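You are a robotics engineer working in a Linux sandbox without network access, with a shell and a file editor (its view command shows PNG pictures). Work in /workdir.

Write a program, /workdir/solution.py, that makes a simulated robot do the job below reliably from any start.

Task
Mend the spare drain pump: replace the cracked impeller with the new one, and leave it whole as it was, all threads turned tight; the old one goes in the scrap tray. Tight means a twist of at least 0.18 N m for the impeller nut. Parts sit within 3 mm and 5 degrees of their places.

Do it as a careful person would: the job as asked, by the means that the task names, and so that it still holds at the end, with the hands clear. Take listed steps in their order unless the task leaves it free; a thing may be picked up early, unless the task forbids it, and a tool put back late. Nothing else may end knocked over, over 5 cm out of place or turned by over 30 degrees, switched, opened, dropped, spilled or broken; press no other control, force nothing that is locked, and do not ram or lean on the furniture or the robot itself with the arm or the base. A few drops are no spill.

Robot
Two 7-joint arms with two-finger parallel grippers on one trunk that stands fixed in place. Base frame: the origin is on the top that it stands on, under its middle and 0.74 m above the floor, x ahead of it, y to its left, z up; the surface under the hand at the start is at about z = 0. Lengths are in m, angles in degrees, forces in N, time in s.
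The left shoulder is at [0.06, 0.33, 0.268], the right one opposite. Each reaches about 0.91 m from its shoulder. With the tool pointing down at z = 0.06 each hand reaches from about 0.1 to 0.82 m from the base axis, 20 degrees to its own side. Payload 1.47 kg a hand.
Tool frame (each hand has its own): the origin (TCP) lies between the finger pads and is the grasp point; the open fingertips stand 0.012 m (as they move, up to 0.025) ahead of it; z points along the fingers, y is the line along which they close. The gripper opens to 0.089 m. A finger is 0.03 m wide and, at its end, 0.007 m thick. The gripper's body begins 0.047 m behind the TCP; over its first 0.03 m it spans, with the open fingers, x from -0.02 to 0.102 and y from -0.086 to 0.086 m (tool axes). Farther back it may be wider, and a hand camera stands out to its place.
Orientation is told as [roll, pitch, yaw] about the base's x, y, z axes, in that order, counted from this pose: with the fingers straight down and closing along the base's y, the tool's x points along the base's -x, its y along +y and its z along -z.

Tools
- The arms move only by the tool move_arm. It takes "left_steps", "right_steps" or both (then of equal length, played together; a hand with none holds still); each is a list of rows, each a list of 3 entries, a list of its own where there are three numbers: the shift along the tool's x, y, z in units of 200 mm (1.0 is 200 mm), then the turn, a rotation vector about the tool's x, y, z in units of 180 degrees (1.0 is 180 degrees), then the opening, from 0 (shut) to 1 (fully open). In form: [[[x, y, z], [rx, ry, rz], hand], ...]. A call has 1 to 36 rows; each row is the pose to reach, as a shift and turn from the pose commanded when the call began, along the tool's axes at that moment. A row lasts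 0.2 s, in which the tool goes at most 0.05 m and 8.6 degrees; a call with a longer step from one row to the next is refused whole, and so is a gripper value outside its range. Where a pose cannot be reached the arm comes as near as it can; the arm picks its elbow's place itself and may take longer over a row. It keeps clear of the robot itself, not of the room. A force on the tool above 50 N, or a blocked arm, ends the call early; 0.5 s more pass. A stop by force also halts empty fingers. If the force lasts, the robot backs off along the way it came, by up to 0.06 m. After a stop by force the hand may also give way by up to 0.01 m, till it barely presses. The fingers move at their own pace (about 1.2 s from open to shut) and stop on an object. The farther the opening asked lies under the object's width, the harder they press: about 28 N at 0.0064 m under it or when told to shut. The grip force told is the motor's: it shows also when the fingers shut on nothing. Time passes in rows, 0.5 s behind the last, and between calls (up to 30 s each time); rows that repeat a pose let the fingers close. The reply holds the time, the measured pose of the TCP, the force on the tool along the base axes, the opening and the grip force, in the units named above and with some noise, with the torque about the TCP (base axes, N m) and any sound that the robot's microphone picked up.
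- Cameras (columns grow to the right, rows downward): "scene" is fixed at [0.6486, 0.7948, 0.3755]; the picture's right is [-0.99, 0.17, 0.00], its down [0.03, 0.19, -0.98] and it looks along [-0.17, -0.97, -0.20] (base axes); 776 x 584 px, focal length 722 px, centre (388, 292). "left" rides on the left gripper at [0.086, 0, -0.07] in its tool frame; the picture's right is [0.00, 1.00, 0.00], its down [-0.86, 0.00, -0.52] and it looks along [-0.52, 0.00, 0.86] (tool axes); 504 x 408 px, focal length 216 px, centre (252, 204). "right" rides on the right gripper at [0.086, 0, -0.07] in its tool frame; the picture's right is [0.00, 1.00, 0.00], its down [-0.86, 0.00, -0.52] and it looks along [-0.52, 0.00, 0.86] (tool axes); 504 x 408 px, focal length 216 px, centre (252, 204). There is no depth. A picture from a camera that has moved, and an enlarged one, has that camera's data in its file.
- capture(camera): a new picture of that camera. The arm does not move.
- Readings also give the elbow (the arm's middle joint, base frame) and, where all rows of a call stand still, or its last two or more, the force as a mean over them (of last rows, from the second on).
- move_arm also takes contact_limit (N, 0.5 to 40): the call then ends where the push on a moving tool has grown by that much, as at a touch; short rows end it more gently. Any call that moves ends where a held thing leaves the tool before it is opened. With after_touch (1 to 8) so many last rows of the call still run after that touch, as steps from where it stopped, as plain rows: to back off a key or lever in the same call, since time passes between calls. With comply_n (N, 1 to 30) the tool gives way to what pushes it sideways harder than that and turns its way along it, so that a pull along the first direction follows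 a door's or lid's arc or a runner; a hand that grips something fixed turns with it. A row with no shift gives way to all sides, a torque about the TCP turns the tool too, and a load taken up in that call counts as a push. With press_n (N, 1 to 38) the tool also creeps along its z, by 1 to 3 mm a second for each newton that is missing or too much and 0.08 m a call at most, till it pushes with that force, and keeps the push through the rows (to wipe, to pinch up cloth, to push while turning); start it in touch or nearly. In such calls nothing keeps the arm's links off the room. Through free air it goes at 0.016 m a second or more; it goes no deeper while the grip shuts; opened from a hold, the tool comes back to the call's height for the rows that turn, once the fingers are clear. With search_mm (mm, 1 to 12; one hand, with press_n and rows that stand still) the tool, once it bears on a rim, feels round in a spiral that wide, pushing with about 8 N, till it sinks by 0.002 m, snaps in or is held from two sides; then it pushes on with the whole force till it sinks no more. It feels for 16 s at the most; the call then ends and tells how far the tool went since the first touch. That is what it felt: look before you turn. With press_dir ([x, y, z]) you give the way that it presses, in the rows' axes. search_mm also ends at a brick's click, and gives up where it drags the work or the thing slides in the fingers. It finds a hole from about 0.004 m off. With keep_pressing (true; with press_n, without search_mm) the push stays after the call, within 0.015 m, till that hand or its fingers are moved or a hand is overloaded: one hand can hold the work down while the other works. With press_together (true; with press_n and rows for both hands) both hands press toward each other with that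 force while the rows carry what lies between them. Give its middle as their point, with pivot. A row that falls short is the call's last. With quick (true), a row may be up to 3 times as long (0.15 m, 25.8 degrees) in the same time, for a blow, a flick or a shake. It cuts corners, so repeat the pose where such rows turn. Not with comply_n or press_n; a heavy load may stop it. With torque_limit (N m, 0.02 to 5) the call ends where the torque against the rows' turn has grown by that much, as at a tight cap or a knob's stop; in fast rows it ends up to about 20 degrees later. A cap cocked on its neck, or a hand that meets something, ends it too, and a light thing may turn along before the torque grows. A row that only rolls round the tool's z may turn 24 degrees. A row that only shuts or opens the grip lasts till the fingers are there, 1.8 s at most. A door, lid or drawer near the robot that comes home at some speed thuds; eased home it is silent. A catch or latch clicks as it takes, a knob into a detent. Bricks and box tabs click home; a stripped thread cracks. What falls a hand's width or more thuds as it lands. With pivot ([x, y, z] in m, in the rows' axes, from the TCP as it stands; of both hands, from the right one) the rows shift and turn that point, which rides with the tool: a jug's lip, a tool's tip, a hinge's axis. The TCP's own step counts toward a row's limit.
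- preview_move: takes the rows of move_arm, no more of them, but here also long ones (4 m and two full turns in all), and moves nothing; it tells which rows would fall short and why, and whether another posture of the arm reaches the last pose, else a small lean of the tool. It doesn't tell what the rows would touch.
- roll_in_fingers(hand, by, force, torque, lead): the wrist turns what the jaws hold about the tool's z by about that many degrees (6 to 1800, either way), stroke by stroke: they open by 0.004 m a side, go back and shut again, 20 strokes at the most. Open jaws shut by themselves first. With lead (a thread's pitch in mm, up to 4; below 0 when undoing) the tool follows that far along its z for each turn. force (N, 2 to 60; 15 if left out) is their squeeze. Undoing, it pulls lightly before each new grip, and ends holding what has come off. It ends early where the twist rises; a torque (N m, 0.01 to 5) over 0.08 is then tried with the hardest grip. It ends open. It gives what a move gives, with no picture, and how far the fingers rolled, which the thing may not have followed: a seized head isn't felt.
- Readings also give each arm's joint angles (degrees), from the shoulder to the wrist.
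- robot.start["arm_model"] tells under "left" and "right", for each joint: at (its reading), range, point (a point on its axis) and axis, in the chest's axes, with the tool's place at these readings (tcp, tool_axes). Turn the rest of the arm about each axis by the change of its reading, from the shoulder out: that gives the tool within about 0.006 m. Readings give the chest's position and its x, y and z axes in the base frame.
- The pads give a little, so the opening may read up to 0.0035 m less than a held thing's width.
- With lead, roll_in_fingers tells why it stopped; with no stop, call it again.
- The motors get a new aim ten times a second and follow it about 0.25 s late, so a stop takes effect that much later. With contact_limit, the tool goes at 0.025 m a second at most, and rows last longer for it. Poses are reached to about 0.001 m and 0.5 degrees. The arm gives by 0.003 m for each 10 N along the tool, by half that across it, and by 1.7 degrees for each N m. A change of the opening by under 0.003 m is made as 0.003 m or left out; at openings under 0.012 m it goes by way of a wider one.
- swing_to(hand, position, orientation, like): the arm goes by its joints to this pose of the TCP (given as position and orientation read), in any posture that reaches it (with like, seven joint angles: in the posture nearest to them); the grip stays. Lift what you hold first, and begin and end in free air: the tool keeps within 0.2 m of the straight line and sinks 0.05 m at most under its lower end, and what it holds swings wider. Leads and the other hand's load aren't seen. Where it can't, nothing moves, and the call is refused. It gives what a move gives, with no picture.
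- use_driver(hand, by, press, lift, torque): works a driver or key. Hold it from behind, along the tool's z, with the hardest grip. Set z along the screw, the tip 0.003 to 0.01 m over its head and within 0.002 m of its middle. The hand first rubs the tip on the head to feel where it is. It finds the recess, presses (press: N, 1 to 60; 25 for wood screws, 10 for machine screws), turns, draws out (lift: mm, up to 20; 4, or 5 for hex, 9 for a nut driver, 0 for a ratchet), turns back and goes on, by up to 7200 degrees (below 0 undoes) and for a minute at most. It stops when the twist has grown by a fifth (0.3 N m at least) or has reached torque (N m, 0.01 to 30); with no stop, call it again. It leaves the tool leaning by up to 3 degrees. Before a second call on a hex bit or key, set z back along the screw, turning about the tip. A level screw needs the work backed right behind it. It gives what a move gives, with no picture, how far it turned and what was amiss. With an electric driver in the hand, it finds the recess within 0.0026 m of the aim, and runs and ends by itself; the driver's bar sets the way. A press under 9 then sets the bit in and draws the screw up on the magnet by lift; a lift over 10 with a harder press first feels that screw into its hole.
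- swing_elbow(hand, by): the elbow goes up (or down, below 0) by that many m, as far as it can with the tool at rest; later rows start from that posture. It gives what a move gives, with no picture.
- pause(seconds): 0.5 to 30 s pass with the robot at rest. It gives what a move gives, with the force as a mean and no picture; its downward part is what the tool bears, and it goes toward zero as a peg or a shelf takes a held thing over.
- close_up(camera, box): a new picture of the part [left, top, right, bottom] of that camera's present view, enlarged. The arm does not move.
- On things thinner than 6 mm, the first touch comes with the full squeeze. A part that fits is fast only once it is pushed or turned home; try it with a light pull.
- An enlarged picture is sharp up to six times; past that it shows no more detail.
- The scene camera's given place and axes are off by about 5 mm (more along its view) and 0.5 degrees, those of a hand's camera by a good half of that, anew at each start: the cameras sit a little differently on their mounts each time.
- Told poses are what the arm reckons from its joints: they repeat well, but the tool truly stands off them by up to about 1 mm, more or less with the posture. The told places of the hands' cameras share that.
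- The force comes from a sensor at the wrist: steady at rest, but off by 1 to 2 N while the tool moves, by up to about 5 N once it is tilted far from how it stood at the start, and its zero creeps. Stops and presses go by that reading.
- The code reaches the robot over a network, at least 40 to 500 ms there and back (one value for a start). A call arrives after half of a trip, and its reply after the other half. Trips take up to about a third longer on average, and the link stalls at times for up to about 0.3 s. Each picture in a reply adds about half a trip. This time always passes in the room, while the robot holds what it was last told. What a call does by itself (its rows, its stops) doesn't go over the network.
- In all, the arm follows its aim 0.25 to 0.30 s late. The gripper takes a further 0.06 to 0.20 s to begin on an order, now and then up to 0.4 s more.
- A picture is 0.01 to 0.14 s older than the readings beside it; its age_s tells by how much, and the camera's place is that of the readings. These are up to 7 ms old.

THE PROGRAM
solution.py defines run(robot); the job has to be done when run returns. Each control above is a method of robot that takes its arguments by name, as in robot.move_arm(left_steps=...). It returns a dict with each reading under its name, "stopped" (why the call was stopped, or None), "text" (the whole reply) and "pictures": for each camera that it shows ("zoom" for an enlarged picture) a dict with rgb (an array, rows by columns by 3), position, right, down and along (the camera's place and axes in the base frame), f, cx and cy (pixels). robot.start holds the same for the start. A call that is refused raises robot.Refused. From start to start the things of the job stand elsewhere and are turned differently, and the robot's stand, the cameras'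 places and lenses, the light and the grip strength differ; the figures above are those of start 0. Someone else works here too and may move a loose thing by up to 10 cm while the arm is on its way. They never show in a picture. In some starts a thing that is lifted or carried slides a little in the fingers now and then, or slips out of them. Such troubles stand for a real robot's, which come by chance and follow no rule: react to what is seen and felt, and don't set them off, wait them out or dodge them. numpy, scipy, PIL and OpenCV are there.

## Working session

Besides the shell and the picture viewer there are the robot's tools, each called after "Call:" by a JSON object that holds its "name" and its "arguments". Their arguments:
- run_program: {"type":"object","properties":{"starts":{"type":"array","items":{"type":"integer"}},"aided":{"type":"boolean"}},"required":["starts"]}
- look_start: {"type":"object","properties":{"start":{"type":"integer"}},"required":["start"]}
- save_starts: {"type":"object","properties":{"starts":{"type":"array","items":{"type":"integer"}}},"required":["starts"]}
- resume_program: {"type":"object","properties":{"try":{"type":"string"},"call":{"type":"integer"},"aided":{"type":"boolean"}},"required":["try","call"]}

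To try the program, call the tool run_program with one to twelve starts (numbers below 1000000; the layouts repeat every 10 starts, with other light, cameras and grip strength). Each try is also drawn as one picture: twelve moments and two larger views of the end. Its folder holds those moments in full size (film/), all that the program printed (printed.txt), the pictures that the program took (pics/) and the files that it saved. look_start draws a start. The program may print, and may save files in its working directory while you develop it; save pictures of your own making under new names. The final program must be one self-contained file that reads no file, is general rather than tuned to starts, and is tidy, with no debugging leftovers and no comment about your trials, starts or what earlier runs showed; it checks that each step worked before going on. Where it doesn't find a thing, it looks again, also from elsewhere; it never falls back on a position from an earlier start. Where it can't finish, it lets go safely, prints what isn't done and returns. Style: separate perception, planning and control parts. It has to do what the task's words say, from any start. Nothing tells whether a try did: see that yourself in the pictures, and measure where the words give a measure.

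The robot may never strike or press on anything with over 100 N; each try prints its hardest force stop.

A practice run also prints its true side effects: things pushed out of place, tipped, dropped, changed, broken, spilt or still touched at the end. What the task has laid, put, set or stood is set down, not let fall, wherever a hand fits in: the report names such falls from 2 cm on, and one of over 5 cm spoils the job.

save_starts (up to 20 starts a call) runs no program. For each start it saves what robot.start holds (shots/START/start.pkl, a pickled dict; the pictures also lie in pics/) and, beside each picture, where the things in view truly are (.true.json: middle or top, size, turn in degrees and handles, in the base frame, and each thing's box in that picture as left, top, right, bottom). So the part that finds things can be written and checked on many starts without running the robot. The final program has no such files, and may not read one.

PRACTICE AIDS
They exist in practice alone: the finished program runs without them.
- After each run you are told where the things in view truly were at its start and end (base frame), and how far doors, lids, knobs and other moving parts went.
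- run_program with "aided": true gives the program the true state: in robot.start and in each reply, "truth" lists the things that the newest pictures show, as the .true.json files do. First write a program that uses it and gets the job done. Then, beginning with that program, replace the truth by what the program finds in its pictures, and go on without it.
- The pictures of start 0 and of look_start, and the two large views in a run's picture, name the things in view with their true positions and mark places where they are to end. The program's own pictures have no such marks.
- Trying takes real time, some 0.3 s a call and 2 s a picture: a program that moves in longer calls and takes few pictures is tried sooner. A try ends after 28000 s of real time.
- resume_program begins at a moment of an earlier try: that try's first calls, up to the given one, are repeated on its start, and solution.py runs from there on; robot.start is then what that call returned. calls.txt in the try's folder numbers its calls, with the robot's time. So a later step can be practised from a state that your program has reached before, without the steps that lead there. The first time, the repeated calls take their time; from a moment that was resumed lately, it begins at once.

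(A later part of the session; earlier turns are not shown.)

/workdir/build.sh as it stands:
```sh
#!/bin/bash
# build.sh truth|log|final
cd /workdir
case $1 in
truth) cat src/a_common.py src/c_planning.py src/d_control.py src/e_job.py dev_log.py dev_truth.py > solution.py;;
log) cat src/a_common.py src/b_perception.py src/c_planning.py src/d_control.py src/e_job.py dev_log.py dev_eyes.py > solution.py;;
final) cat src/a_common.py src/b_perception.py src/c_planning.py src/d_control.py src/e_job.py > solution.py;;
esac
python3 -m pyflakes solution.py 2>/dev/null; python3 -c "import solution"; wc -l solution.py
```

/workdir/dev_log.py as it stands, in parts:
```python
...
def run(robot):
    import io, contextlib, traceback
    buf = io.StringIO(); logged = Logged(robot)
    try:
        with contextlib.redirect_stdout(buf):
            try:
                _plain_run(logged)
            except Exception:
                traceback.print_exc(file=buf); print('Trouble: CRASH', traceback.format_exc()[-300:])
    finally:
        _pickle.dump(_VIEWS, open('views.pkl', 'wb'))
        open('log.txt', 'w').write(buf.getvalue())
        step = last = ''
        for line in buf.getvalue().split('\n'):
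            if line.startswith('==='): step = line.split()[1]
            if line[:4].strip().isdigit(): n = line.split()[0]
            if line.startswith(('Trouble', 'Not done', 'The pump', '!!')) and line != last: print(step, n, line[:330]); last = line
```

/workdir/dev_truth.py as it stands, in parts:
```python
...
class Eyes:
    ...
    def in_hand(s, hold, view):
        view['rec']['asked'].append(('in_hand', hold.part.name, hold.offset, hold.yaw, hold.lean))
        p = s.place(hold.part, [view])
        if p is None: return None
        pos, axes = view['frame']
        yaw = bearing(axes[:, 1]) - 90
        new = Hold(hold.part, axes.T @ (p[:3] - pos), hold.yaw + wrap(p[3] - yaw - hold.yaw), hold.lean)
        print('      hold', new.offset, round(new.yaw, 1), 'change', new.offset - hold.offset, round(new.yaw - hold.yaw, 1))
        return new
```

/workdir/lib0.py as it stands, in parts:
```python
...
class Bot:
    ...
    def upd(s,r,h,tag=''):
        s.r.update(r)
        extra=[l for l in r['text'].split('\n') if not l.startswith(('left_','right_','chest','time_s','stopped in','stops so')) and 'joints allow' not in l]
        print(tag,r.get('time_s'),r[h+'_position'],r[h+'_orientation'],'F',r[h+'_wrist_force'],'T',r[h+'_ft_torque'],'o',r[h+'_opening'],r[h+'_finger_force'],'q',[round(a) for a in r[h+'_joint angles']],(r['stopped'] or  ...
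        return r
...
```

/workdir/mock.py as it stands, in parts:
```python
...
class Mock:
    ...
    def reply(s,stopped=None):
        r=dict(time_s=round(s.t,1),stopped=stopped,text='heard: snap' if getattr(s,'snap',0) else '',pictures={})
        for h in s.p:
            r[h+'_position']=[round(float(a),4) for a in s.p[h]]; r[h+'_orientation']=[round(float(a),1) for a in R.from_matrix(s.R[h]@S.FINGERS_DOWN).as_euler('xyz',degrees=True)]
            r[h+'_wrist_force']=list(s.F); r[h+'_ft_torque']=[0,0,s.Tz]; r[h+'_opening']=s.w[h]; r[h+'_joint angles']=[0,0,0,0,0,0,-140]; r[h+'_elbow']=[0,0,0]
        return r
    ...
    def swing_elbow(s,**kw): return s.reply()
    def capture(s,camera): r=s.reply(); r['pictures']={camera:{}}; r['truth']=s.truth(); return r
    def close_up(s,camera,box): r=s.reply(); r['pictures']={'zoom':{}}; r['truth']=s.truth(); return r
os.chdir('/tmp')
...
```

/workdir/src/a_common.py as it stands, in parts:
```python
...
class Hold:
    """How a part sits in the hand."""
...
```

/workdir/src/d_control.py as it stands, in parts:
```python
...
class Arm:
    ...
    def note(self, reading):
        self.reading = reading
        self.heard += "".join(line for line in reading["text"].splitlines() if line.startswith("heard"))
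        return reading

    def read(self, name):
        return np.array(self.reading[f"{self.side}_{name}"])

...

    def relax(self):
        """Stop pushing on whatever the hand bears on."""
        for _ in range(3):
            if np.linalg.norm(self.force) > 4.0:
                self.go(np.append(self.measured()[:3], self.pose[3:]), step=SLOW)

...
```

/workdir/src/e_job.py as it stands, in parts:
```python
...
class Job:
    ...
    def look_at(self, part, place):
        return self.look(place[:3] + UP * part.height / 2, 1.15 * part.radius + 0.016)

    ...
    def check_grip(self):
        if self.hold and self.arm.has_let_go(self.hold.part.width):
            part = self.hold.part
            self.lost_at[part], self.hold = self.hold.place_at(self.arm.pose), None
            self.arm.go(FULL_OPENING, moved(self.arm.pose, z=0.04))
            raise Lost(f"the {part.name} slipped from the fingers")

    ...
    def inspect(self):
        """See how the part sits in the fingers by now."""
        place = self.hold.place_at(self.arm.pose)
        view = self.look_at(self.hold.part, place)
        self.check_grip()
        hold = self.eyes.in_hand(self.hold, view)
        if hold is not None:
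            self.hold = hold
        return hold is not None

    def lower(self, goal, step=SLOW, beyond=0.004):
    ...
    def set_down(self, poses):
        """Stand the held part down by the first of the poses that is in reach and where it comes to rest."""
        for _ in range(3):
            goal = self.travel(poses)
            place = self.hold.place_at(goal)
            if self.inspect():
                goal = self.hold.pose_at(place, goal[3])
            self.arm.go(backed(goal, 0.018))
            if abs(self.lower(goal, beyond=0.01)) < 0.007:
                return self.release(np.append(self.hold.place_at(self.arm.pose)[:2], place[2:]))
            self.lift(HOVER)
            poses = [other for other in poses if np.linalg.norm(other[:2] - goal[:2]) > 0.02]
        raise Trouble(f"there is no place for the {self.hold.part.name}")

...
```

```bash
cd /workdir && awk '/=== fit_nut/,0' /tmp/log.txt | sed -e 's/ q [-0-9 ]* ez [0-9.]*//' -e 's/<[^ ]*//' | cut -c1-150 | head -34
```

```text
=== fit_nut call 167 t 180.2
169 184.8 l travel 19 p 0.49 0.27 0.0881 o 0.0 0.0 172.1 F 0.0 0.0 0.0 Tz 0 w 0.0887 |  
170 184.8 l raise_elbow 0 p 0.49 0.27 0.0881 o 0.0 0.0 172.1 F 0.0 0.0 0.0 Tz 0 w 0.0887 |  
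      truth impeller nut [0.49, 0.27, 0.007] -144 tilt 0 []
172 186.2 l grip 3 p 0.49 0.27 0.0521 o -0.0 0.0 172.0 F 0.0 0.0 0.0 Tz 0 w 0.048 |  
173 188.2 l grip 6 contact=5 p 0.49 0.27 0.0281 o 0.0 0.0 172.1 F 0.0 0.0 0.0 Tz 0 w 0.048 |  
174 189.2 l grip 1 p 0.49 0.27 0.0281 o 0.0 0.0 172.1 F 0.0 0.0 0.0 Tz 0 w 0.026 |  
175 190.8 l lift 4 p 0.49 0.27 0.044 o 0.0 0.0 172.0 F 0.0 0.0 0.0 Tz 0 w 0.026 |  
176 191.8 l lift 1 p 0.49 0.27 0.068 o 0.0 0.0 172.1 F 0.0 0.0 0.0 Tz 0 w 0.026 |  
      truth impeller nut [0.49, 0.27, 0.047] -144 tilt 0 []
      hold [0.     0.     0.0285] -406.1 change [0.     0.     0.0004] -0.0
179 195.4 l travel 14 p 0.13 0.0801 0.2205 o 0.0 0.0 -134.4 F 0.0 0.0 0.0 Tz 0 w 0.026 |  
180 195.4 l raise_elbow 0 p 0.13 0.0801 0.2205 o 0.0 0.0 -134.4 F 0.0 0.0 0.0 Tz 0 w 0.026 |  
      truth impeller nut [0.13, 0.08, 0.2] -90 tilt 0 []
      hold [-0.0001  0.0001  0.028 ] -405.6 change [-0.0001  0.0001 -0.0005] 0.5
182 196.4 l bring 1 p 0.13 0.0801 0.195 o 0.0 0.0 -134.3 F 0.0 0.0 0.0 Tz 0 w 0.026 |  
183 199.4 l lower 11 contact=4 p 0.13 0.0801 0.1795 o 0.0 0.0 -134.4 F 0.0 0.0 -5.0 Tz 0 w 0.026 |  
184 206.8 l start_nut 33 torque_=0.2 p 0.1299 0.08 0.1787 o 0.0 0.0 -14.4 F 0.0 0.0 0.0 Tz 0 w 0.026 |  
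185 207.8 l is_nut_held_down 1 p 0.1299 0.08 0.182 o 0.0 0.0 -14.4 F 0.0 0.0 -5.0 Tz 0 w 0.026 |  
186 211.4 l regrip 14 p 0.13 0.08 0.1787 o 0.0 0.0 -134.4 F 0.0 0.0 -5.0 Tz 0 w 0.026 |  
187 214.6 l run_down_nut 12 torque_=0.2 p 0.13 0.08 0.1771 o 0.0 0.0 -14.4 F 0.0 0.0 -5.0 Tz 0 w 0.026 |  
188 218.2 l regrip 14 p 0.13 0.08 0.1787 o 0.0 0.0 -134.4 F 0.0 0.0 -5.0 Tz 0 w 0.026 |  
189 221.4 l run_down_nut 12 torque_=0.2 p 0.13 0.08 0.1771 o 0.0 0.0 -14.4 F 0.0 0.0 -5.0 Tz 0 w 0.026 |  
190 225.0 l regrip 14 p 0.13 0.08 0.1787 o 0.0 0.0 -134.4 F 0.0 0.0 -5.0 Tz 0 w 0.026 |  
191 227.2 l run_down_nut 12 torque_=0.2 p 0.13 0.08 0.1771 o 0.0 0.0 94.7 F 0.0 0.0 0.0 Tz 0.3 w 0.026 | torque 
192 228.6 l tighten_nut 3 p 0.13 0.08 0.1771 o 0.0 0.0 91.8 F 0.0 0.0 0.0 Tz 0.3 w 0.026 |  
193 230.0 l release 3 p 0.13 0.08 0.2371 o 0.0 0.0 91.8 F 0.0 0.0 0.0 Tz 0 w 0.048 |  
      truth impeller nut [0.13, 0.08, 0.157] 136 tilt 0 []
Trouble: the nut got tight too soon.
196 232.0 l travel 6 p 0.13 0.08 0.237 o 0.0 0.0 105.7 F 0.0 0.0 0.0 Tz 0 w 0.0887 |  
197 232.0 l raise_elbow 0 p 0.13 0.08 0.237 o 0.0 0.0 105.7 F 0.0 0.0 0.0 Tz 0 w 0.0887 |  
      truth impeller nut [0.13, 0.08, 0.157] 136 tilt 0 []
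199 233.4 l grip 3 p 0.13 0.08 0.201 o 0.0 0.0 105.6 F 0.0 0.0 0.0 Tz 0 w 0.048 |  
200 235.4 l grip 6 contact=5 p 0.13 0.08 0.1771 o 0.0 0.0 105.6 F 0.0 0.0 0.0 Tz 0 w 0.048 |  
```

Call:
{"name": "run_program", "arguments": {"starts": [10,11,12,14,15,16,17,18,19,20,21,23], "aided": true}}

```text
start 10: the program crashed; ended at 0 s after 1 calls; force stops 0; side effects: none; picture: runs/021_start10/film.png
truly, at the start (base frame, m): new impeller middle [0.531, 0.046, 0.012], turned -113.0 degrees; inlet plate middle [0.424, -0.13, 0.155], turned 90.0 degrees; pump strainer middle [0.42, -0.13, 0.168], turned 90.0 degrees; scrap tray inside top [0.374, 0.104, 0.004], turned 99.0 degrees; drain pump leaflet middle [0.177, 0.009, 0.133], turned 90.0 degrees; scrap tray middle [0.374, 0.104, 0.014], turned 99.0 degrees
truly, at the end (base frame, m): new impeller middle [0.531, 0.046, 0.012], turned -113.0 degrees; inlet plate middle [0.424, -0.13, 0.155], turned 90.0 degrees; pump strainer middle [0.42, -0.13, 0.168], turned 90.0 degrees; scrap tray inside top [0.374, 0.104, 0.004], turned 99.0 degrees; drain pump leaflet middle [0.177, 0.009, 0.133], turned 90.0 degrees; scrap tray middle [0.374, 0.104, 0.014], turned 99.0 degrees
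Traceback (most recent call last):
  File "solution.py", line 1067, in run
    if line.startswith(('Trouble', 'Not done', 'The pump', '!!')) and line != last: print(step, n, line[:330]); last = line
                                                                                                ^
UnboundLocalError: cannot access local variable 'n' where it is not associated with a value

start 11: the program crashed; ended at 0 s after 1 calls; force stops 0; side effects: none; picture: runs/021_start11/film.png
truly, at the start (base frame, m): new impeller middle [0.05, -0.121, 0.012], turned -70.0 degrees; pump strainer middle [0.13, 0.08, 0.168], turned -90.0 degrees; scrap tray inside top [0.23, -0.119, 0.004], turned -82.0 degrees; drain pump leaflet middle [0.452, -0.12, 0.133], turned -97.0 degrees; scrap tray middle [0.23, -0.119, 0.014], turned -82.0 degrees
truly, at the end (base frame, m): new impeller middle [0.05, -0.121, 0.012], turned -70.0 degrees; pump strainer middle [0.13, 0.08, 0.168], turned -90.0 degrees; scrap tray inside top [0.23, -0.119, 0.004], turned -82.0 degrees; drain pump leaflet middle [0.452, -0.12, 0.133], turned -97.0 degrees; scrap tray middle [0.23, -0.119, 0.014], turned -82.0 degrees
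Traceback (most recent call last):
  File "solution.py", line 1067, in run
    if line.startswith(('Trouble', 'Not done', 'The pump', '!!')) and line != last: print(step, n, line[:330]); last = line
                                                                                                ^
UnboundLocalError: cannot access local variable 'n' where it is not associated with a value

start 12: the program crashed; ended at 0 s after 1 calls; force stops 0; side effects: none; picture: runs/021_start12/film.png
truly, at the start (base frame, m): new impeller middle [0.001, -0.127, 0.012], turned -135.0 degrees; pump strainer middle [0.13, 0.08, 0.168], turned -90.0 degrees; scrap tray inside top [0.176, -0.158, 0.004], turned -114.0 degrees; drain pump leaflet middle [0.452, -0.015, 0.133], turned -86.0 degrees
truly, at the end (base frame, m): new impeller middle [0.001, -0.127, 0.012], turned -135.0 degrees; pump strainer middle [0.13, 0.08, 0.168], turned -90.0 degrees; scrap tray inside top [0.176, -0.158, 0.004], turned -114.0 degrees; drain pump leaflet middle [0.452, -0.015, 0.133], turned -86.0 degrees
Traceback (most recent call last):
  File "solution.py", line 1067, in run
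    if line.startswith(('Trouble', 'Not done', 'The pump', '!!')) and line != last: print(step, n, line[:330]); last = line
                                                                                                ^
UnboundLocalError: cannot access local variable 'n' where it is not associated with a value

start 14: the program crashed; ended at 0 s after 1 calls; force stops 0; side effects: none; picture: runs/021_start14/film.png
truly, at the start (base frame, m): new impeller middle [0.003, -0.203, 0.012], turned 77.0 degrees; inlet plate middle [0.126, 0.03, 0.155], turned -90.0 degrees; pump strainer middle [0.13, 0.03, 0.168], turned -90.0 degrees; scrap tray inside top [0.205, -0.215, 0.004], turned -105.0 degrees; drain pump leaflet middle [0.433, -0.209, 0.133], turned -85.0 degrees; scrap tray middle [0.205, -0.215, 0.014], turned -105.0 degrees
truly, at the end (base frame, m): new impeller middle [0.003, -0.203, 0.012], turned 77.0 degrees; inlet plate middle [0.126, 0.03, 0.155], turned -90.0 degrees; pump strainer middle [0.13, 0.03, 0.168], turned -90.0 degrees; scrap tray inside top [0.205, -0.215, 0.004], turned -105.0 degrees; drain pump leaflet middle [0.433, -0.209, 0.133], turned -85.0 degrees; scrap tray middle [0.205, -0.215, 0.014], turned -105.0 degrees
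Traceback (most recent call last):
  File "solution.py", line 1067, in run
    if line.startswith(('Trouble', 'Not done', 'The pump', '!!')) and line != last: print(step, n, line[:330]); last = line
                                                                                                ^
UnboundLocalError: cannot access local variable 'n' where it is not associated with a value

start 15: the program crashed; ended at 0 s after 1 calls; force stops 0; side effects: none; picture: runs/021_start15/film.png
truly, at the start (base frame, m): new impeller middle [0.0, -0.17, 0.012], turned 152.0 degrees; pump strainer middle [0.13, 0.08, 0.168], turned -90.0 degrees; scrap tray inside top [0.192, -0.151, 0.004], turned -102.0 degrees; drain pump leaflet middle [0.424, -0.006, 0.133], turned -83.0 degrees
truly, at the end (base frame, m): new impeller middle [0.0, -0.17, 0.012], turned 152.0 degrees; pump strainer middle [0.13, 0.08, 0.168], turned -90.0 degrees; scrap tray inside top [0.192, -0.151, 0.004], turned -102.0 degrees; drain pump leaflet middle [0.424, -0.006, 0.133], turned -83.0 degrees
Traceback (most recent call last):
  File "solution.py", line 1067, in run
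    if line.startswith(('Trouble', 'Not done', 'The pump', '!!')) and line != last: print(step, n, line[:330]); last = line
                                                                                                ^
UnboundLocalError: cannot access local variable 'n' where it is not associated with a value

start 16: the program crashed; ended at 0 s after 1 calls; force stops 0; side effects: none; picture: runs/021_start16/film.png
truly, at the start (base frame, m): new impeller middle [0.012, -0.179, 0.012], turned 174.0 degrees; pump strainer middle [0.13, 0.08, 0.168], turned -90.0 degrees; scrap tray inside top [0.178, -0.15, 0.004], turned -123.0 degrees; drain pump leaflet middle [0.436, -0.176, 0.133], turned -99.0 degrees
truly, at the end (base frame, m): new impeller middle [0.012, -0.179, 0.012], turned 174.0 degrees; pump strainer middle [0.13, 0.08, 0.168], turned -90.0 degrees; scrap tray inside top [0.178, -0.15, 0.004], turned -123.0 degrees; drain pump leaflet middle [0.436, -0.176, 0.133], turned -99.0 degrees
Traceback (most recent call last):
  File "solution.py", line 1067, in run
    if line.startswith(('Trouble', 'Not done', 'The pump', '!!')) and line != last: print(step, n, line[:330]); last = line
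                                                                                                ^
UnboundLocalError: cannot access local variable 'n' where it is not associated with a value

start 17: the program crashed; ended at 0 s after 1 calls; force stops 0; side effects: none; picture: runs/021_start17/film.png
truly, at the start (base frame, m): new impeller middle [0.071, -0.195, 0.012], turned -12.0 degrees; pump strainer middle [0.13, 0.08, 0.168], turned -90.0 degrees; scrap tray inside top [0.205, -0.183, 0.004], turned -87.0 degrees; drain pump leaflet middle [0.438, -0.146, 0.133], turned -80.0 degrees; scrap tray middle [0.205, -0.183, 0.014], turned -87.0 degrees
truly, at the end (base frame, m): new impeller middle [0.071, -0.195, 0.012], turned -12.0 degrees; pump strainer middle [0.13, 0.08, 0.168], turned -90.0 degrees; scrap tray inside top [0.205, -0.183, 0.004], turned -87.0 degrees; drain pump leaflet middle [0.438, -0.146, 0.133], turned -80.0 degrees; scrap tray middle [0.205, -0.183, 0.014], turned -87.0 degrees
Traceback (most recent call last):
  File "solution.py", line 1067, in run
    if line.startswith(('Trouble', 'Not done', 'The pump', '!!')) and line != last: print(step, n, line[:330]); last = line
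                                                                                                ^
UnboundLocalError: cannot access local variable 'n' where it is not associated with a value

start 18: the program crashed; ended at 0 s after 1 calls; force stops 0; side effects: none; picture: runs/021_start18/film.png
truly, at the start (base frame, m): new impeller middle [0.08, -0.2, 0.012], turned -50.0 degrees; inlet plate middle [0.126, 0.03, 0.155], turned -90.0 degrees; pump strainer middle [0.13, 0.03, 0.168], turned -90.0 degrees; scrap tray inside top [0.257, -0.187, 0.004], turned -121.0 degrees; drain pump leaflet middle [0.476, -0.176, 0.133], turned -93.0 degrees; scrap tray middle [0.257, -0.187, 0.014], turned -121.0 degrees
truly, at the end (base frame, m): new impeller middle [0.08, -0.2, 0.012], turned -50.0 degrees; inlet plate middle [0.126, 0.03, 0.155], turned -90.0 degrees; pump strainer middle [0.13, 0.03, 0.168], turned -90.0 degrees; scrap tray inside top [0.257, -0.187, 0.004], turned -121.0 degrees; drain pump leaflet middle [0.476, -0.176, 0.133], turned -93.0 degrees; scrap tray middle [0.257, -0.187, 0.014], turned -121.0 degrees
Traceback (most recent call last):
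  File "solution.py", line 1067, in run
    if line.startswith(('Trouble', 'Not done', 'The pump', '!!')) and line != last: print(step, n, line[:330]); last = line
                                                                                                ^
UnboundLocalError: cannot access local variable 'n' where it is not associated with a value

start 19: the program crashed; ended at 0 s after 1 calls; force stops 0; side effects: none; picture: runs/021_start19/film.png
truly, at the start (base frame, m): new impeller middle [0.002, -0.141, 0.012], turned 121.0 degrees; pump strainer middle [0.13, 0.08, 0.168], turned -90.0 degrees; scrap tray inside top [0.16, -0.189, 0.004], turned -97.0 degrees; drain pump leaflet middle [0.409, -0.08, 0.133], turned -98.0 degrees
truly, at the end (base frame, m): new impeller middle [0.002, -0.141, 0.012], turned 121.0 degrees; pump strainer middle [0.13, 0.08, 0.168], turned -90.0 degrees; scrap tray inside top [0.16, -0.189, 0.004], turned -97.0 degrees; drain pump leaflet middle [0.409, -0.08, 0.133], turned -98.0 degrees
Traceback (most recent call last):
  File "solution.py", line 1067, in run
    if line.startswith(('Trouble', 'Not done', 'The pump', '!!')) and line != last: print(step, n, line[:330]); last = line
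                                                                                                ^
UnboundLocalError: cannot access local variable 'n' where it is not associated with a value

start 20: the program crashed; ended at 1 s after 1 calls; force stops 0; side effects: none; picture: runs/021_start20/film.png
truly, at the start (base frame, m): new impeller middle [0.531, 0.046, 0.012], turned -113.0 degrees; inlet plate middle [0.424, -0.13, 0.155], turned 90.0 degrees; pump strainer middle [0.42, -0.13, 0.168], turned 90.0 degrees; scrap tray inside top [0.374, 0.104, 0.004], turned 99.0 degrees; scrap tray middle [0.374, 0.104, 0.014], turned 99.0 degrees; drain pump leaflet middle [0.177, 0.009, 0.133], turned 90.0 degrees
truly, at the end (base frame, m): new impeller middle [0.531, 0.046, 0.012], turned -113.0 degrees; inlet plate middle [0.424, -0.13, 0.155], turned 90.0 degrees; pump strainer middle [0.42, -0.13, 0.168], turned 90.0 degrees; scrap tray inside top [0.374, 0.104, 0.004], turned 99.0 degrees; scrap tray middle [0.374, 0.104, 0.014], turned 99.0 degrees; drain pump leaflet middle [0.177, 0.009, 0.133], turned 90.0 degrees
Traceback (most recent call last):
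  File "solution.py", line 1067, in run
    if line.startswith(('Trouble', 'Not done', 'The pump', '!!')) and line != last: print(step, n, line[:330]); last = line
                                                                                                ^
UnboundLocalError: cannot access local variable 'n' where it is not associated with a value

start 21: the program crashed; ended at 0 s after 1 calls; force stops 0; side effects: none; picture: runs/021_start21/film.png
truly, at the start (base frame, m): new impeller middle [0.05, -0.121, 0.012], turned -70.0 degrees; pump strainer middle [0.13, 0.08, 0.168], turned -90.0 degrees; scrap tray inside top [0.23, -0.119, 0.004], turned -82.0 degrees; drain pump leaflet middle [0.452, -0.12, 0.133], turned -97.0 degrees
truly, at the end (base frame, m): new impeller middle [0.05, -0.121, 0.012], turned -70.0 degrees; pump strainer middle [0.13, 0.08, 0.168], turned -90.0 degrees; scrap tray inside top [0.23, -0.119, 0.004], turned -82.0 degrees; drain pump leaflet middle [0.452, -0.12, 0.133], turned -97.0 degrees
Traceback (most recent call last):
  File "solution.py", line 1067, in run
    if line.startswith(('Trouble', 'Not done', 'The pump', '!!')) and line != last: print(step, n, line[:330]); last = line
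                                                                                                ^
UnboundLocalError: cannot access local variable 'n' where it is not associated with a value

start 23: the program crashed; ended at 0 s after 1 calls; force stops 0; side effects: none; picture: runs/021_start23/film.png
truly, at the start (base frame, m): new impeller middle [0.046, -0.228, 0.012], turned 91.0 degrees; pump strainer middle [0.13, 0.08, 0.168], turned -90.0 degrees; scrap tray inside top [0.201, -0.1, 0.004], turned -90.0 degrees; drain pump leaflet middle [0.438, -0.05, 0.133], turned -101.0 degrees; scrap tray middle [0.201, -0.1, 0.014], turned -90.0 degrees
truly, at the end (base frame, m): new impeller middle [0.046, -0.228, 0.012], turned 91.0 degrees; pump strainer middle [0.13, 0.08, 0.168], turned -90.0 degrees; scrap tray inside top [0.201, -0.1, 0.004], turned -90.0 degrees; drain pump leaflet middle [0.438, -0.05, 0.133], turned -101.0 degrees; scrap tray middle [0.201, -0.1, 0.014], turned -90.0 degrees
Traceback (most recent call last):
  File "solution.py", line 1067, in run
    if line.startswith(('Trouble', 'Not done', 'The pump', '!!')) and line != last: print(step, n, line[:330]); last = line
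                                                                                                ^
UnboundLocalError: cannot access local variable 'n' where it is not associated with a value
```

```bash
cd /workdir && python3 - <<'EOF'
def edit(path, *pairs):
    s=open(path).read()
    for old,new in pairs:
        assert old in s, old[:70]
        s=s.replace(old,new,1)
    open(path,'w').write(s)
edit('src/d_control.py',
('''        self.reading = reading
        self.heard +=''','''        self.reading = {**self.reading, **reading}
        self.heard +='''),
('''    def relax(self):
''','''    def feel(self):
        self.note(self.robot.pause(seconds=0.5))

    def relax(self):
'''))
edit('src/e_job.py',
('''        view = self.look_at(self.hold.part, place)
        self.check_grip()
        hold = self.eyes.in_hand(self.hold, view)
        if hold is not None:
            self.hold = hold
        return hold is not None
''','''        hold = self.eyes.in_hand(self.hold, self.look_at(self.hold.part, place))
        if hold is None:
            self.arm.feel()
            self.check_grip()
            return False
        self.hold = hold
        return True
'''))
edit('dev_log.py',("step = last = ''","step = last = n = ''"))
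edit('dev_truth.py',("        new = Hold(","        if np.linalg.norm(axes.T @ (p[:3] - pos) - hold.offset) > 0.015: return None\n        new = Hold("))
edit('mock.py',("r=s.reply(); r['pictures']={camera:{}}","r=dict(text='',stopped=None); r['pictures']={camera:{}}"),("r=s.reply(); r['pictures']={'zoom':{}}","r=dict(text='',stopped=None); r['pictures']={'zoom':{}}"))
EOF
cat > ed.py <<'EOF'
def edit(path, *pairs):
    s=open(path).read()
    for p in pairs:
        if len(p)==2:
            assert p[0] in s, p[0][:70]
            s=s.replace(p[0],p[1],1)
        else:
            i=s.index(p[0]); j=s.index(p[1],i) if p[1] else len(s); s=s[:i]+p[2]+s[j:]
    open(path,'w').write(s)
EOF
./build.sh truth; python3 mock.py 3
```

```text
1146 solution.py
fit_nut 193 Trouble: the nut got tight too soon.
withdraw 331 Not done: tighten the nut; put back the inlet plate; put back the strainer.
robot time 494.59999999998814 cpu 9.382876873016357
```

Call:
{"name": "run_program", "arguments": {"starts": [10,11], "aided": true}}

```text
start 10: the program ran to its end; ended at 392 s after 219 calls; force stops 0; side effects: none; picture: runs/022_start10/film.png
truly, at the start (base frame, m): new impeller middle [0.531, 0.046, 0.012], turned -113.0 degrees; inlet plate middle [0.424, -0.13, 0.155], turned 90.0 degrees; pump strainer middle [0.42, -0.13, 0.168], turned 90.0 degrees; scrap tray inside top [0.374, 0.104, 0.004], turned 99.0 degrees; drain pump leaflet middle [0.177, 0.009, 0.133], turned 90.0 degrees; scrap tray middle [0.374, 0.104, 0.014], turned 99.0 degrees
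truly, at the end (base frame, m): new impeller middle [0.42, -0.13, 0.137], turned -86.0 degrees; inlet plate middle [0.424, -0.131, 0.155], turned 90.0 degrees; pump strainer middle [0.42, -0.13, 0.168], turned 90.0 degrees; cracked impeller middle [0.373, 0.104, 0.016], turned 114.0 degrees; scrap tray inside top [0.374, 0.104, 0.004], turned 99.0 degrees; drain pump leaflet middle [0.177, 0.009, 0.133], turned 90.0 degrees; small green t-shirt middle [0.374, 0.634, 0.002], its own corners (two of the hem, then the upper outer ends) [[0.624, 0.497, 0.002], [0.584, 0.828, 0.002], [0.229, 0.871, 0.003], [0.291, 0.37, 0.003]], the middle of its top edge [0.173, 0.609, 0.002], 100% lying open
withdraw 219 The pump is mended.

start 11: the program ran to its end; ended at 451 s after 256 calls; force stops 0; side effects: none; picture: runs/022_start11/film.png
truly, at the start (base frame, m): new impeller middle [0.05, -0.121, 0.012], turned -70.0 degrees; pump strainer middle [0.13, 0.08, 0.168], turned -90.0 degrees; scrap tray inside top [0.23, -0.119, 0.004], turned -82.0 degrees; drain pump leaflet middle [0.452, -0.12, 0.133], turned -97.0 degrees; scrap tray middle [0.23, -0.119, 0.014], turned -82.0 degrees
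truly, at the end (base frame, m): new impeller middle [0.13, 0.08, 0.137], turned -90.0 degrees; inlet plate middle [0.126, 0.08, 0.155], turned -90.0 degrees; impeller nut middle [0.13, 0.08, 0.157], turned 59.0 degrees; pump strainer middle [0.381, 0.162, 0.024], turned -90.0 degrees; cracked impeller middle [0.23, -0.119, 0.016], turned -54.0 degrees; scrap tray inside top [0.23, -0.119, 0.004], turned -82.0 degrees; drain pump leaflet middle [0.462, -0.127, 0.133], turned -100.0 degrees
strainer_off 43 Trouble: the strainer slipped from the fingers.
fit_strainer 227 Trouble: the fingers missed the strainer.
withdraw 256 Not done: put back the strainer.
```

```bash
cd /workdir && cat > lg.py <<'EOF'
import sys,re
# lg.py run first last [width] : compact log between call numbers
d,a,b=sys.argv[1],int(sys.argv[2]),int(sys.argv[3]); w=int(sys.argv[4]) if len(sys.argv)>4 else 170
n=0
for l in open(f'/workdir/runs/{d}/log.txt'):
    m=re.match(r'\s*(\d+) ',l)
    if m: n=int(m.group(1))
    if a<=n<=b:
        l=l.rstrip()
        if 'raise_elbow' in l and len(sys.argv)<6: continue
        if len(sys.argv)<6: l=re.sub(r' q [-0-9 ]* ez [0-9.]*','',l)
        l=re.sub(r'stopped in row (\d+) \(\w+ hand\): (the force on the tool changed|the torque|the held|it sank|.{40}).*?(  heard.*| the \w+ tool went.*)?$',lambda m:f'STOP{m.group(1)} '+{'the force on the tool changed':'touch','the torque':'torque','the held':'LEFT'}.get(m.group(2),m.group(2))+(m.group(3) or ''),l)
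        l=re.sub(r'<\S+','',l,count=1).replace('hand would fall short','short').replace('the arm would meet','meets').replace('no clear posture reaches the last pose from here','none')
        print(l[:w])
EOF
python3 lg.py 022_start11 33 48; python3 lg.py 022_start11 160 232 | grep -v -E "regrip"; python3 lg.py 022_start10 120 219 | grep -E "truth new|lower|wiggle|feel_r|fit|tighten|release|relax|start_nut|held"
```

```text
      truth strainer [0.13, 0.08, 0.168] -90.0 tilt 0 [0.144, 0.192]
 35 40.7 l grip 3 p 0.1303 0.0796 0.2262 o -0.2 0.0 105.5 F -0.1 0.3 0.0 Tz 0.0 w 0.0619 |
 36 42.8 l grip 7 contact=5 p 0.1298 0.0803 0.2019 o -0.2 0.0 105.5 F -0.3 0.1 0.3 Tz 0.0 w 0.0619 |
 37 44.2 l grip 1 p 0.1301 0.0804 0.202 o -0.2 0.1 105.5 F 1.4 0.7 0.6 Tz 0.03 w 0.0391 |
 38 45.8 l lift 5 p 0.1299 0.0802 0.2176 o 0.3 -0.1 106.0 F 0.1 -0.1 -1.0 Tz 0.01 w 0.0391 |  heard: pop
 39 46.7 l lift 1 p 0.13 0.0799 0.2422 o 0.2 -0.2 105.5 F -0.2 -0.2 -1.1 Tz 0.0 w 0.0391 |
      truth strainer [0.13, 0.079, 0.208] -90.0 tilt 0 [0.184, 0.233]
      hold [0.0011 0.     0.0582] -285.5 change [0.0011 0.     0.0001] 0.1
 42 50.5 l travel 13 p 0.2347 0.1524 0.2422 o 0.2 0.0 132.5 F -0.3 -0.2 0.3 Tz 0.0 w 0.0 | STOP7 LEFT
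 43 53.0 l check_grip 2 p 0.2346 0.1528 0.2822 o 0.1 0.1 132.5 F -0.2 -0.1 0.1 Tz 0.01 w 0.0887 |
Trouble: the strainer slipped from the fingers.
      truth strainer [0.381, 0.162, 0.024] -90.0 tilt 180 [0.0, 0.048]
=== sight_plate call 44 t 53.0
 46 57.3 l travel 17 p 0.13 0.0799 0.2846 o 0.1 0.2 -119.2 F -0.3 -0.1 0.2 Tz 0.01 w 0.0887 |
160 259.4 l lower 31 contact=4 p 0.1305 0.0801 0.1662 o -0.1 0.0 105.7 F -0.2 0.5 0.6 Tz 0.0 w 0.0268 | STOP31 touch
161 260.9 l fit 4 press_n=8 p 0.1306 0.0796 0.1662 o -0.1 0.0 105.7 F -1.8 4.6 9.5 Tz -0.05 w 0.0268 |
162 261.7 l relax 1 p 0.1306 0.08 0.1662 o -0.1 0.1 105.7 F -0.2 -0.8 2.6 Tz 0.0 w 0.0268 |
163 263.5 l release 3 p 0.1297 0.0807 0.2262 o -0.1 0.3 105.7 F 0.4 0.0 0.0 Tz 0.0 w 0.0485 |
      truth new impeller [0.13, 0.08, 0.137] -90.0 tilt 0 [0.125, 0.149]
=== fit_nut call 164 t 263.5
166 268.6 l travel 17 p 0.2792 0.0606 0.0864 o -0.1 -0.3 169.2 F -0.3 0.4 0.3 Tz 0.0 w 0.0883 |
      truth impeller nut [0.28, 0.06, 0.008] -6.0 tilt 0 [0.0, 0.015]
168 271.0 l grip 3 p 0.2791 0.0607 0.0511 o 0.1 -0.2 169.1 F -0.2 -0.2 0.2 Tz 0.01 w 0.0485 |
169 272.8 l grip 6 contact=5 p 0.2803 0.06 0.0279 o 0.1 -0.2 169.1 F -0.2 -0.1 0.1 Tz 0.0 w 0.0485 |
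170 274.5 l grip 1 p 0.2802 0.0601 0.0278 o 0.1 -0.2 169.1 F -0.1 -0.1 0.3 Tz 0.01 w 0.026 |
171 276.1 l lift 5 p 0.2799 0.0599 0.0444 o 0.0 0.3 169.1 F 0.1 -0.1 -0.1 Tz 0.0 w 0.026 |
172 276.9 l lift 1 p 0.28 0.06 0.0686 o 0.0 0.3 169.1 F 0.0 0.0 0.0 Tz -0.01 w 0.026 |
      truth impeller nut [0.28, 0.06, 0.048] -6.0 tilt 0 [0.041, 0.056]
      hold [-0.0001  0.      0.0281] -265.1 change [-0.0001  0.      0.    ] 0.1
175 280.3 l travel 12 p 0.1296 0.0805 0.2194 o -0.1 -0.2 -134.1 F 0.4 0.0 -0.6 Tz 0.01 w 0.0256 |
      truth impeller nut [0.13, 0.081, 0.2] 53.0 tilt 0 [0.192, 0.207]
      hold [ 0.0007 -0.0004  0.0275] -262.9 change [ 0.0009 -0.0004 -0.0006] 2.2
178 282.6 l bring 1 p 0.13 0.0795 0.1947 o -0.1 -0.3 -134.2 F 0.1 0.4 -0.4 Tz 0.0 w 0.0256 |
179 285.2 l lower 11 contact=4 p 0.1297 0.0793 0.1829 o 0.2 0.1 -134.7 F 0.2 0.5 0.4 Tz 0.01 w 0.0256 | STOP10 touch
180 292.4 l start_nut 33 torque_=0.2 p 0.1308 0.0796 0.1824 o -0.2 0.0 -14.7 F -0.9 1.3 3.2 Tz 0.02 w 0.0256 |
181 293.3 l is_nut_held_down 1 p 0.1308 0.0796 0.1825 o -0.2 0.0 -14.7 F 1.0 -3.5 -6.1 Tz 0.01 w 0.0256 |
183 301.7 l run_down_nut 12 torque_=0.2 p 0.1305 0.0797 0.1776 o -0.2 -0.3 -14.7 F 0.2 1.6 3.4 Tz 0.03 w 0.0256 |
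185 309.6 l run_down_nut 12 torque_=0.2 p 0.1303 0.0798 0.1777 o -0.1 -0.3 -14.7 F -0.8 2.2 2.9 Tz 0.01 w 0.0256 |
187 317.6 l run_down_nut 12 torque_=0.2 p 0.1309 0.0796 0.1769 o -0.2 -0.4 -14.6 F 3.4 -2.8 0.1 Tz 0.02 w 0.0256 |
189 326.1 l run_down_nut 12 torque_=0.2 p 0.1302 0.0799 0.177 o -0.2 -0.3 -14.9 F 0.2 -2.2 3.3 Tz 0.01 w 0.0256 |
191 334.2 l run_down_nut 12 torque_=0.2 p 0.1308 0.0797 0.178 o -0.2 -0.2 -14.7 F 2.5 -1.2 1.7 Tz 0.02 w 0.0256 |
193 341.9 l run_down_nut 12 torque_=0.2 p 0.1305 0.0798 0.1777 o -0.2 -0.4 -14.7 F -1.7 1.0 3.6 Tz -0.02 w 0.0253 |
195 350.6 l run_down_nut 12 torque_=0.2 p 0.1303 0.0796 0.178 o -0.1 -0.4 -14.5 F 2.3 -2.3 1.1 Tz -0.01 w 0.0253 |
197 359.2 l run_down_nut 12 torque_=0.2 p 0.1303 0.0797 0.1776 o -0.3 -0.1 -13.6 F 1.0 -1.4 0.2 Tz -0.25 w 0.0253 | STOP12 torque
198 360.5 l tighten_nut 3 p 0.1304 0.0795 0.1776 o 0.0 0.1 -15.1 F 0.3 1.3 0.8 Tz 0.23 w 0.0253 |
199 361.7 l tighten_nut 3 p 0.1305 0.0795 0.1776 o 0.0 0.1 -18.1 F 0.0 0.6 0.0 Tz 0.33 w 0.0253 |
200 363.3 l release 3 p 0.1295 0.0805 0.2378 o -0.1 0.0 -18.6 F 0.0 0.7 0.0 Tz -0.01 w 0.0485 |
      truth impeller nut [0.13, 0.08, 0.157] 59.0 tilt 0 [0.149, 0.164]
=== fit_plate call 201 t 363.3
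203 372.0 l travel 35 p 0.3226 0.3323 0.0927 o 0.0 -0.2 -179.4 F -0.1 0.5 0.1 Tz -0.01 w 0.0883 |
      truth inlet plate [0.327, 0.325, 0.013] 21.0 tilt 0 [0.0, 0.025]
206 374.8 l grip 3 p 0.3242 0.3298 0.0563 o 0.0 0.0 -179.6 F 0.0 0.9 0.0 Tz 0.0 w 0.0663 |
207 376.7 l grip 6 contact=5 p 0.325 0.33 0.032 o 0.0 -0.1 180.0 F 0.1 0.7 -0.2 Tz 0.0 w 0.0663 |
208 378.7 l grip 1 p 0.3249 0.33 0.032 o 0.0 -0.1 179.9 F 0.3 0.7 0.1 Tz -0.01 w 0.0435 |
209 380.2 l lift 4 p 0.3254 0.3293 0.0481 o -0.1 -0.1 179.9 F 0.1 0.9 -0.7 Tz -0.01 w 0.0435 |
210 381.0 l lift 1 p 0.3254 0.3291 0.0726 o -0.1 0.0 179.9 F -0.2 0.8 -0.7 Tz 0.0 w 0.0435 |
      truth inlet plate [0.328, 0.325, 0.053] 21.0 tilt 0 [0.041, 0.066]
      hold [ 0.001  -0.      0.0321] -248.9 change [ 0.001 -0.    -0.   ] 0.1
213 386.0 l travel 20 p 0.1307 0.0803 0.2235 o 0.0 0.0 69.0 F -0.1 1.0 -1.0 Tz 0.0 w 0.0435 |
      truth inlet plate [0.126, 0.079, 0.204] -90.0 tilt 0 [0.191, 0.217]
      hold [ 0.0013 -0.0003  0.032 ] -249.0 change [ 0.0003 -0.0002 -0.0001] -0.1
215 387.0 l bring 1 p 0.1305 0.0814 0.1983 o 0.0 -0.2 69.1 F 0.0 0.8 -1.0 Tz -0.01 w 0.0435 |
216 391.6 l lower 20 contact=4 p 0.1304 0.0805 0.174 o 0.0 -0.1 69.1 F 0.1 0.5 0.3 Tz 0.0 w 0.0431 | STOP20 touch
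217 393.0 l fit 4 press_n=8 p 0.1305 0.0801 0.174 o 0.0 0.0 69.1 F -1.0 1.8 8.1 Tz 0.03 w 0.0431 |
218 393.9 l relax 1 p 0.1305 0.0808 0.174 o 0.0 0.0 69.1 F -0.3 1.5 2.9 Tz -0.01 w 0.0431 |
219 395.5 l release 3 p 0.1305 0.0809 0.233 o -0.1 0.1 69.1 F 0.1 0.6 0.3 Tz -0.01 w 0.0669 |
      truth inlet plate [0.126, 0.08, 0.155] -90.0 tilt 0 [0.142, 0.167]
=== fit_strainer call 220 t 395.5
222 401.1 l travel 20 p 0.3815 0.1623 0.1181 o -0.2 -0.1 172.5 F -0.2 0.7 0.1 Tz -0.02 w 0.0887 |
      truth strainer [0.381, 0.162, 0.024] -90.0 tilt 180 [0.0, 0.048]
224 402.9 l grip 3 p 0.3808 0.1623 0.0813 o -0.2 -0.1 172.4 F 0.2 0.7 0.1 Tz 0.0 w 0.0629 |
225 404.8 l grip 6 contact=5 p 0.3811 0.1624 0.0579 o -0.1 0.0 172.4 F 0.1 0.8 0.2 Tz 0.0 w 0.0629 |
226 406.6 l grip 1 p 0.3805 0.1624 0.0572 o 0.2 0.0 172.3 F 0.3 0.6 0.2 Tz 0.0 w 0.0 |
227 409.0 l grip 3 p 0.3805 0.1618 0.118 o 0.2 0.0 172.3 F 0.1 1.0 -0.2 Tz -0.01 w 0.0616 |
Trouble: the fingers missed the strainer.
229 411.1 l travel 3 p 0.381 0.1621 0.1179 o 0.2 0.0 172.4 F 0.2 0.6 -0.2 Tz -0.01 w 0.0887 |
      truth strainer [0.381, 0.162, 0.024] -90.0 tilt 180 [0.0, 0.048]
231 413.5 l grip 3 p 0.3815 0.1619 0.0821 o -0.3 -0.1 172.4 F 0.4 0.3 -0.4 Tz -0.01 w 0.0616 |
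232 415.3 l grip 6 contact=5 p 0.381 0.162 0.0582 o -0.3 -0.1 172.3 F 0.2 0.6 -0.1 Tz 0.0 w 0.0616 |
122 209.1 r lower 7 contact=4 p 0.3732 0.104 0.0447 o 0.1 -0.3 -125.9 F 0.1 -0.1 0.1 Tz 0.01 w 0.0264 | STOP7 touch
123 210.7 r release 3 p 0.3738 0.1034 0.1051 o 0.1 0.1 -125.8 F -0.2 -0.2 -0.3 Tz 0.0 w 0.048 |
=== fit_impeller call 124 t 210.7
      truth new impeller [0.531, 0.046, 0.012] -113.0 tilt 0 [0.0, 0.024]
      truth new impeller [0.531, 0.046, 0.051] -113.0 tilt 0 [0.039, 0.063]
      truth new impeller [0.42, -0.13, 0.204] -90.0 tilt 1 [0.192, 0.217]
138 230.3 r lower 31 contact=4 p 0.4202 -0.1302 0.1861 o -0.1 -0.1 -118.2 F 0.0 -0.2 -0.7 Tz 0.01 w 0.0272 | STOP18 touch
139 232.6 r wiggle 22 press_n=6 torque_=0.15 p 0.4197 -0.1305 0.1693 o 0.0 0.3 -113.6 F -0.7 -0.4 -0.1 Tz 0.0 w 0.0272 | STOP9 torque
140 233.7 r lower 5 contact=4 p 0.4197 -0.1304 0.1693 o -0.1 0.0 -113.5 F 0.2 0.1 0.1 Tz -0.01 w 0.0272 | STOP2 touch
141 235.1 r fit 4 press_n=8 p 0.4198 -0.1303 0.1691 o -0.2 -0.1 -113.4 F -5.0 -3.3 7.4 Tz -0.14 w 0.0272 |
142 235.9 r relax 1 p 0.4196 -0.1303 0.169 o 0.1 0.2 -113.2 F -0.6 -0.4 2.2 Tz -0.17 w 0.0272 |
143 237.5 r release 3 p 0.4184 -0.1309 0.2279 o 0.2 0.2 -113.2 F 0.2 -0.4 -0.5 Tz 0.01 w 0.048 |
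      truth new impeller [0.42, -0.13, 0.137] -86.0 tilt 0 [0.125, 0.149]
=== fit_nut call 144 t 237.5
158 259.3 r lower 11 contact=4 p 0.4204 -0.1305 0.183 o 0.0 0.2 -30.6 F 0.2 0.1 -0.3 Tz 0.01 w 0.0252 | STOP10 touch
159 266.5 r start_nut 33 torque_=0.2 p 0.4201 -0.1299 0.1825 o 0.0 0.0 89.0 F -4.4 -2.0 4.3 Tz 0.04 w 0.0252 |
160 267.3 r is_nut_held_down 1 p 0.42 -0.1299 0.1825 o -0.1 0.0 89.0 F 2.7 1.3 -5.6 Tz 0.01 w 0.0252 |
177 333.0 r tighten_nut 3 p 0.4198 -0.1294 0.1776 o -0.1 -0.1 91.2 F 0.9 0.1 -0.5 Tz 0.29 w 0.0252 |
178 334.2 r tighten_nut 3 p 0.4199 -0.1297 0.1775 o 0.0 -0.1 88.3 F 0.2 -0.2 -0.4 Tz 0.41 w 0.0256 |
179 335.9 r release 3 p 0.4193 -0.1304 0.2377 o 0.0 -0.1 87.7 F -0.4 0.5 0.0 Tz -0.01 w 0.0484 |
=== fit_plate call 180 t 335.9
194 358.1 r lower 20 contact=4 p 0.4201 -0.1306 0.174 o 0.0 -0.1 -151.0 F -0.1 -0.3 0.4 Tz 0.03 w 0.044 | STOP20 touch
195 359.5 r fit 4 press_n=8 p 0.4203 -0.1301 0.1739 o 0.0 -0.1 -151.0 F -3.4 -2.6 8.1 Tz 0.11 w 0.044 |
196 360.3 r relax 1 p 0.4199 -0.1306 0.1739 o 0.0 -0.1 -151.0 F 0.6 0.1 1.7 Tz 0.03 w 0.044 |
197 362.1 r release 3 p 0.4189 -0.1311 0.2327 o 0.0 0.1 -151.0 F 0.1 -0.4 -0.4 Tz -0.01 w 0.066 |
=== fit_strainer call 198 t 362.1
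212 382.6 r lower 25 contact=4 p 0.4201 -0.1302 0.2029 o -0.1 0.1 -150.6 F -0.3 -0.8 0.0 Tz -0.01 w 0.0392 | STOP24 touch
213 384.7 r fit_strainer 7 press_n=22 p 0.4198 -0.1303 0.2017 o -0.1 0.2 -150.6 F -12.0 -7.4 20.9 Tz 0.04 w 0.0392 |  heard: snap
214 385.5 r relax 1 p 0.4198 -0.1304 0.2017 o -0.1 0.2 -150.6 F -0.6 -2.4 6.1 Tz 0.06 w 0.0392 |
215 386.3 r relax 1 p 0.4197 -0.1304 0.2017 o -0.1 0.3 -150.6 F -0.6 -2.5 6.1 Tz 0.06 w 0.0392 |
216 387.1 r relax 1 p 0.4197 -0.1304 0.2017 o -0.1 0.3 -150.6 F 2.5 -0.2 2.9 Tz 0.02 w 0.0392 |
217 389.1 r release 3 p 0.4185 -0.1313 0.2579 o 0.0 -0.1 -150.6 F 0.4 -0.3 -0.9 Tz -0.02 w 0.0624 |
```

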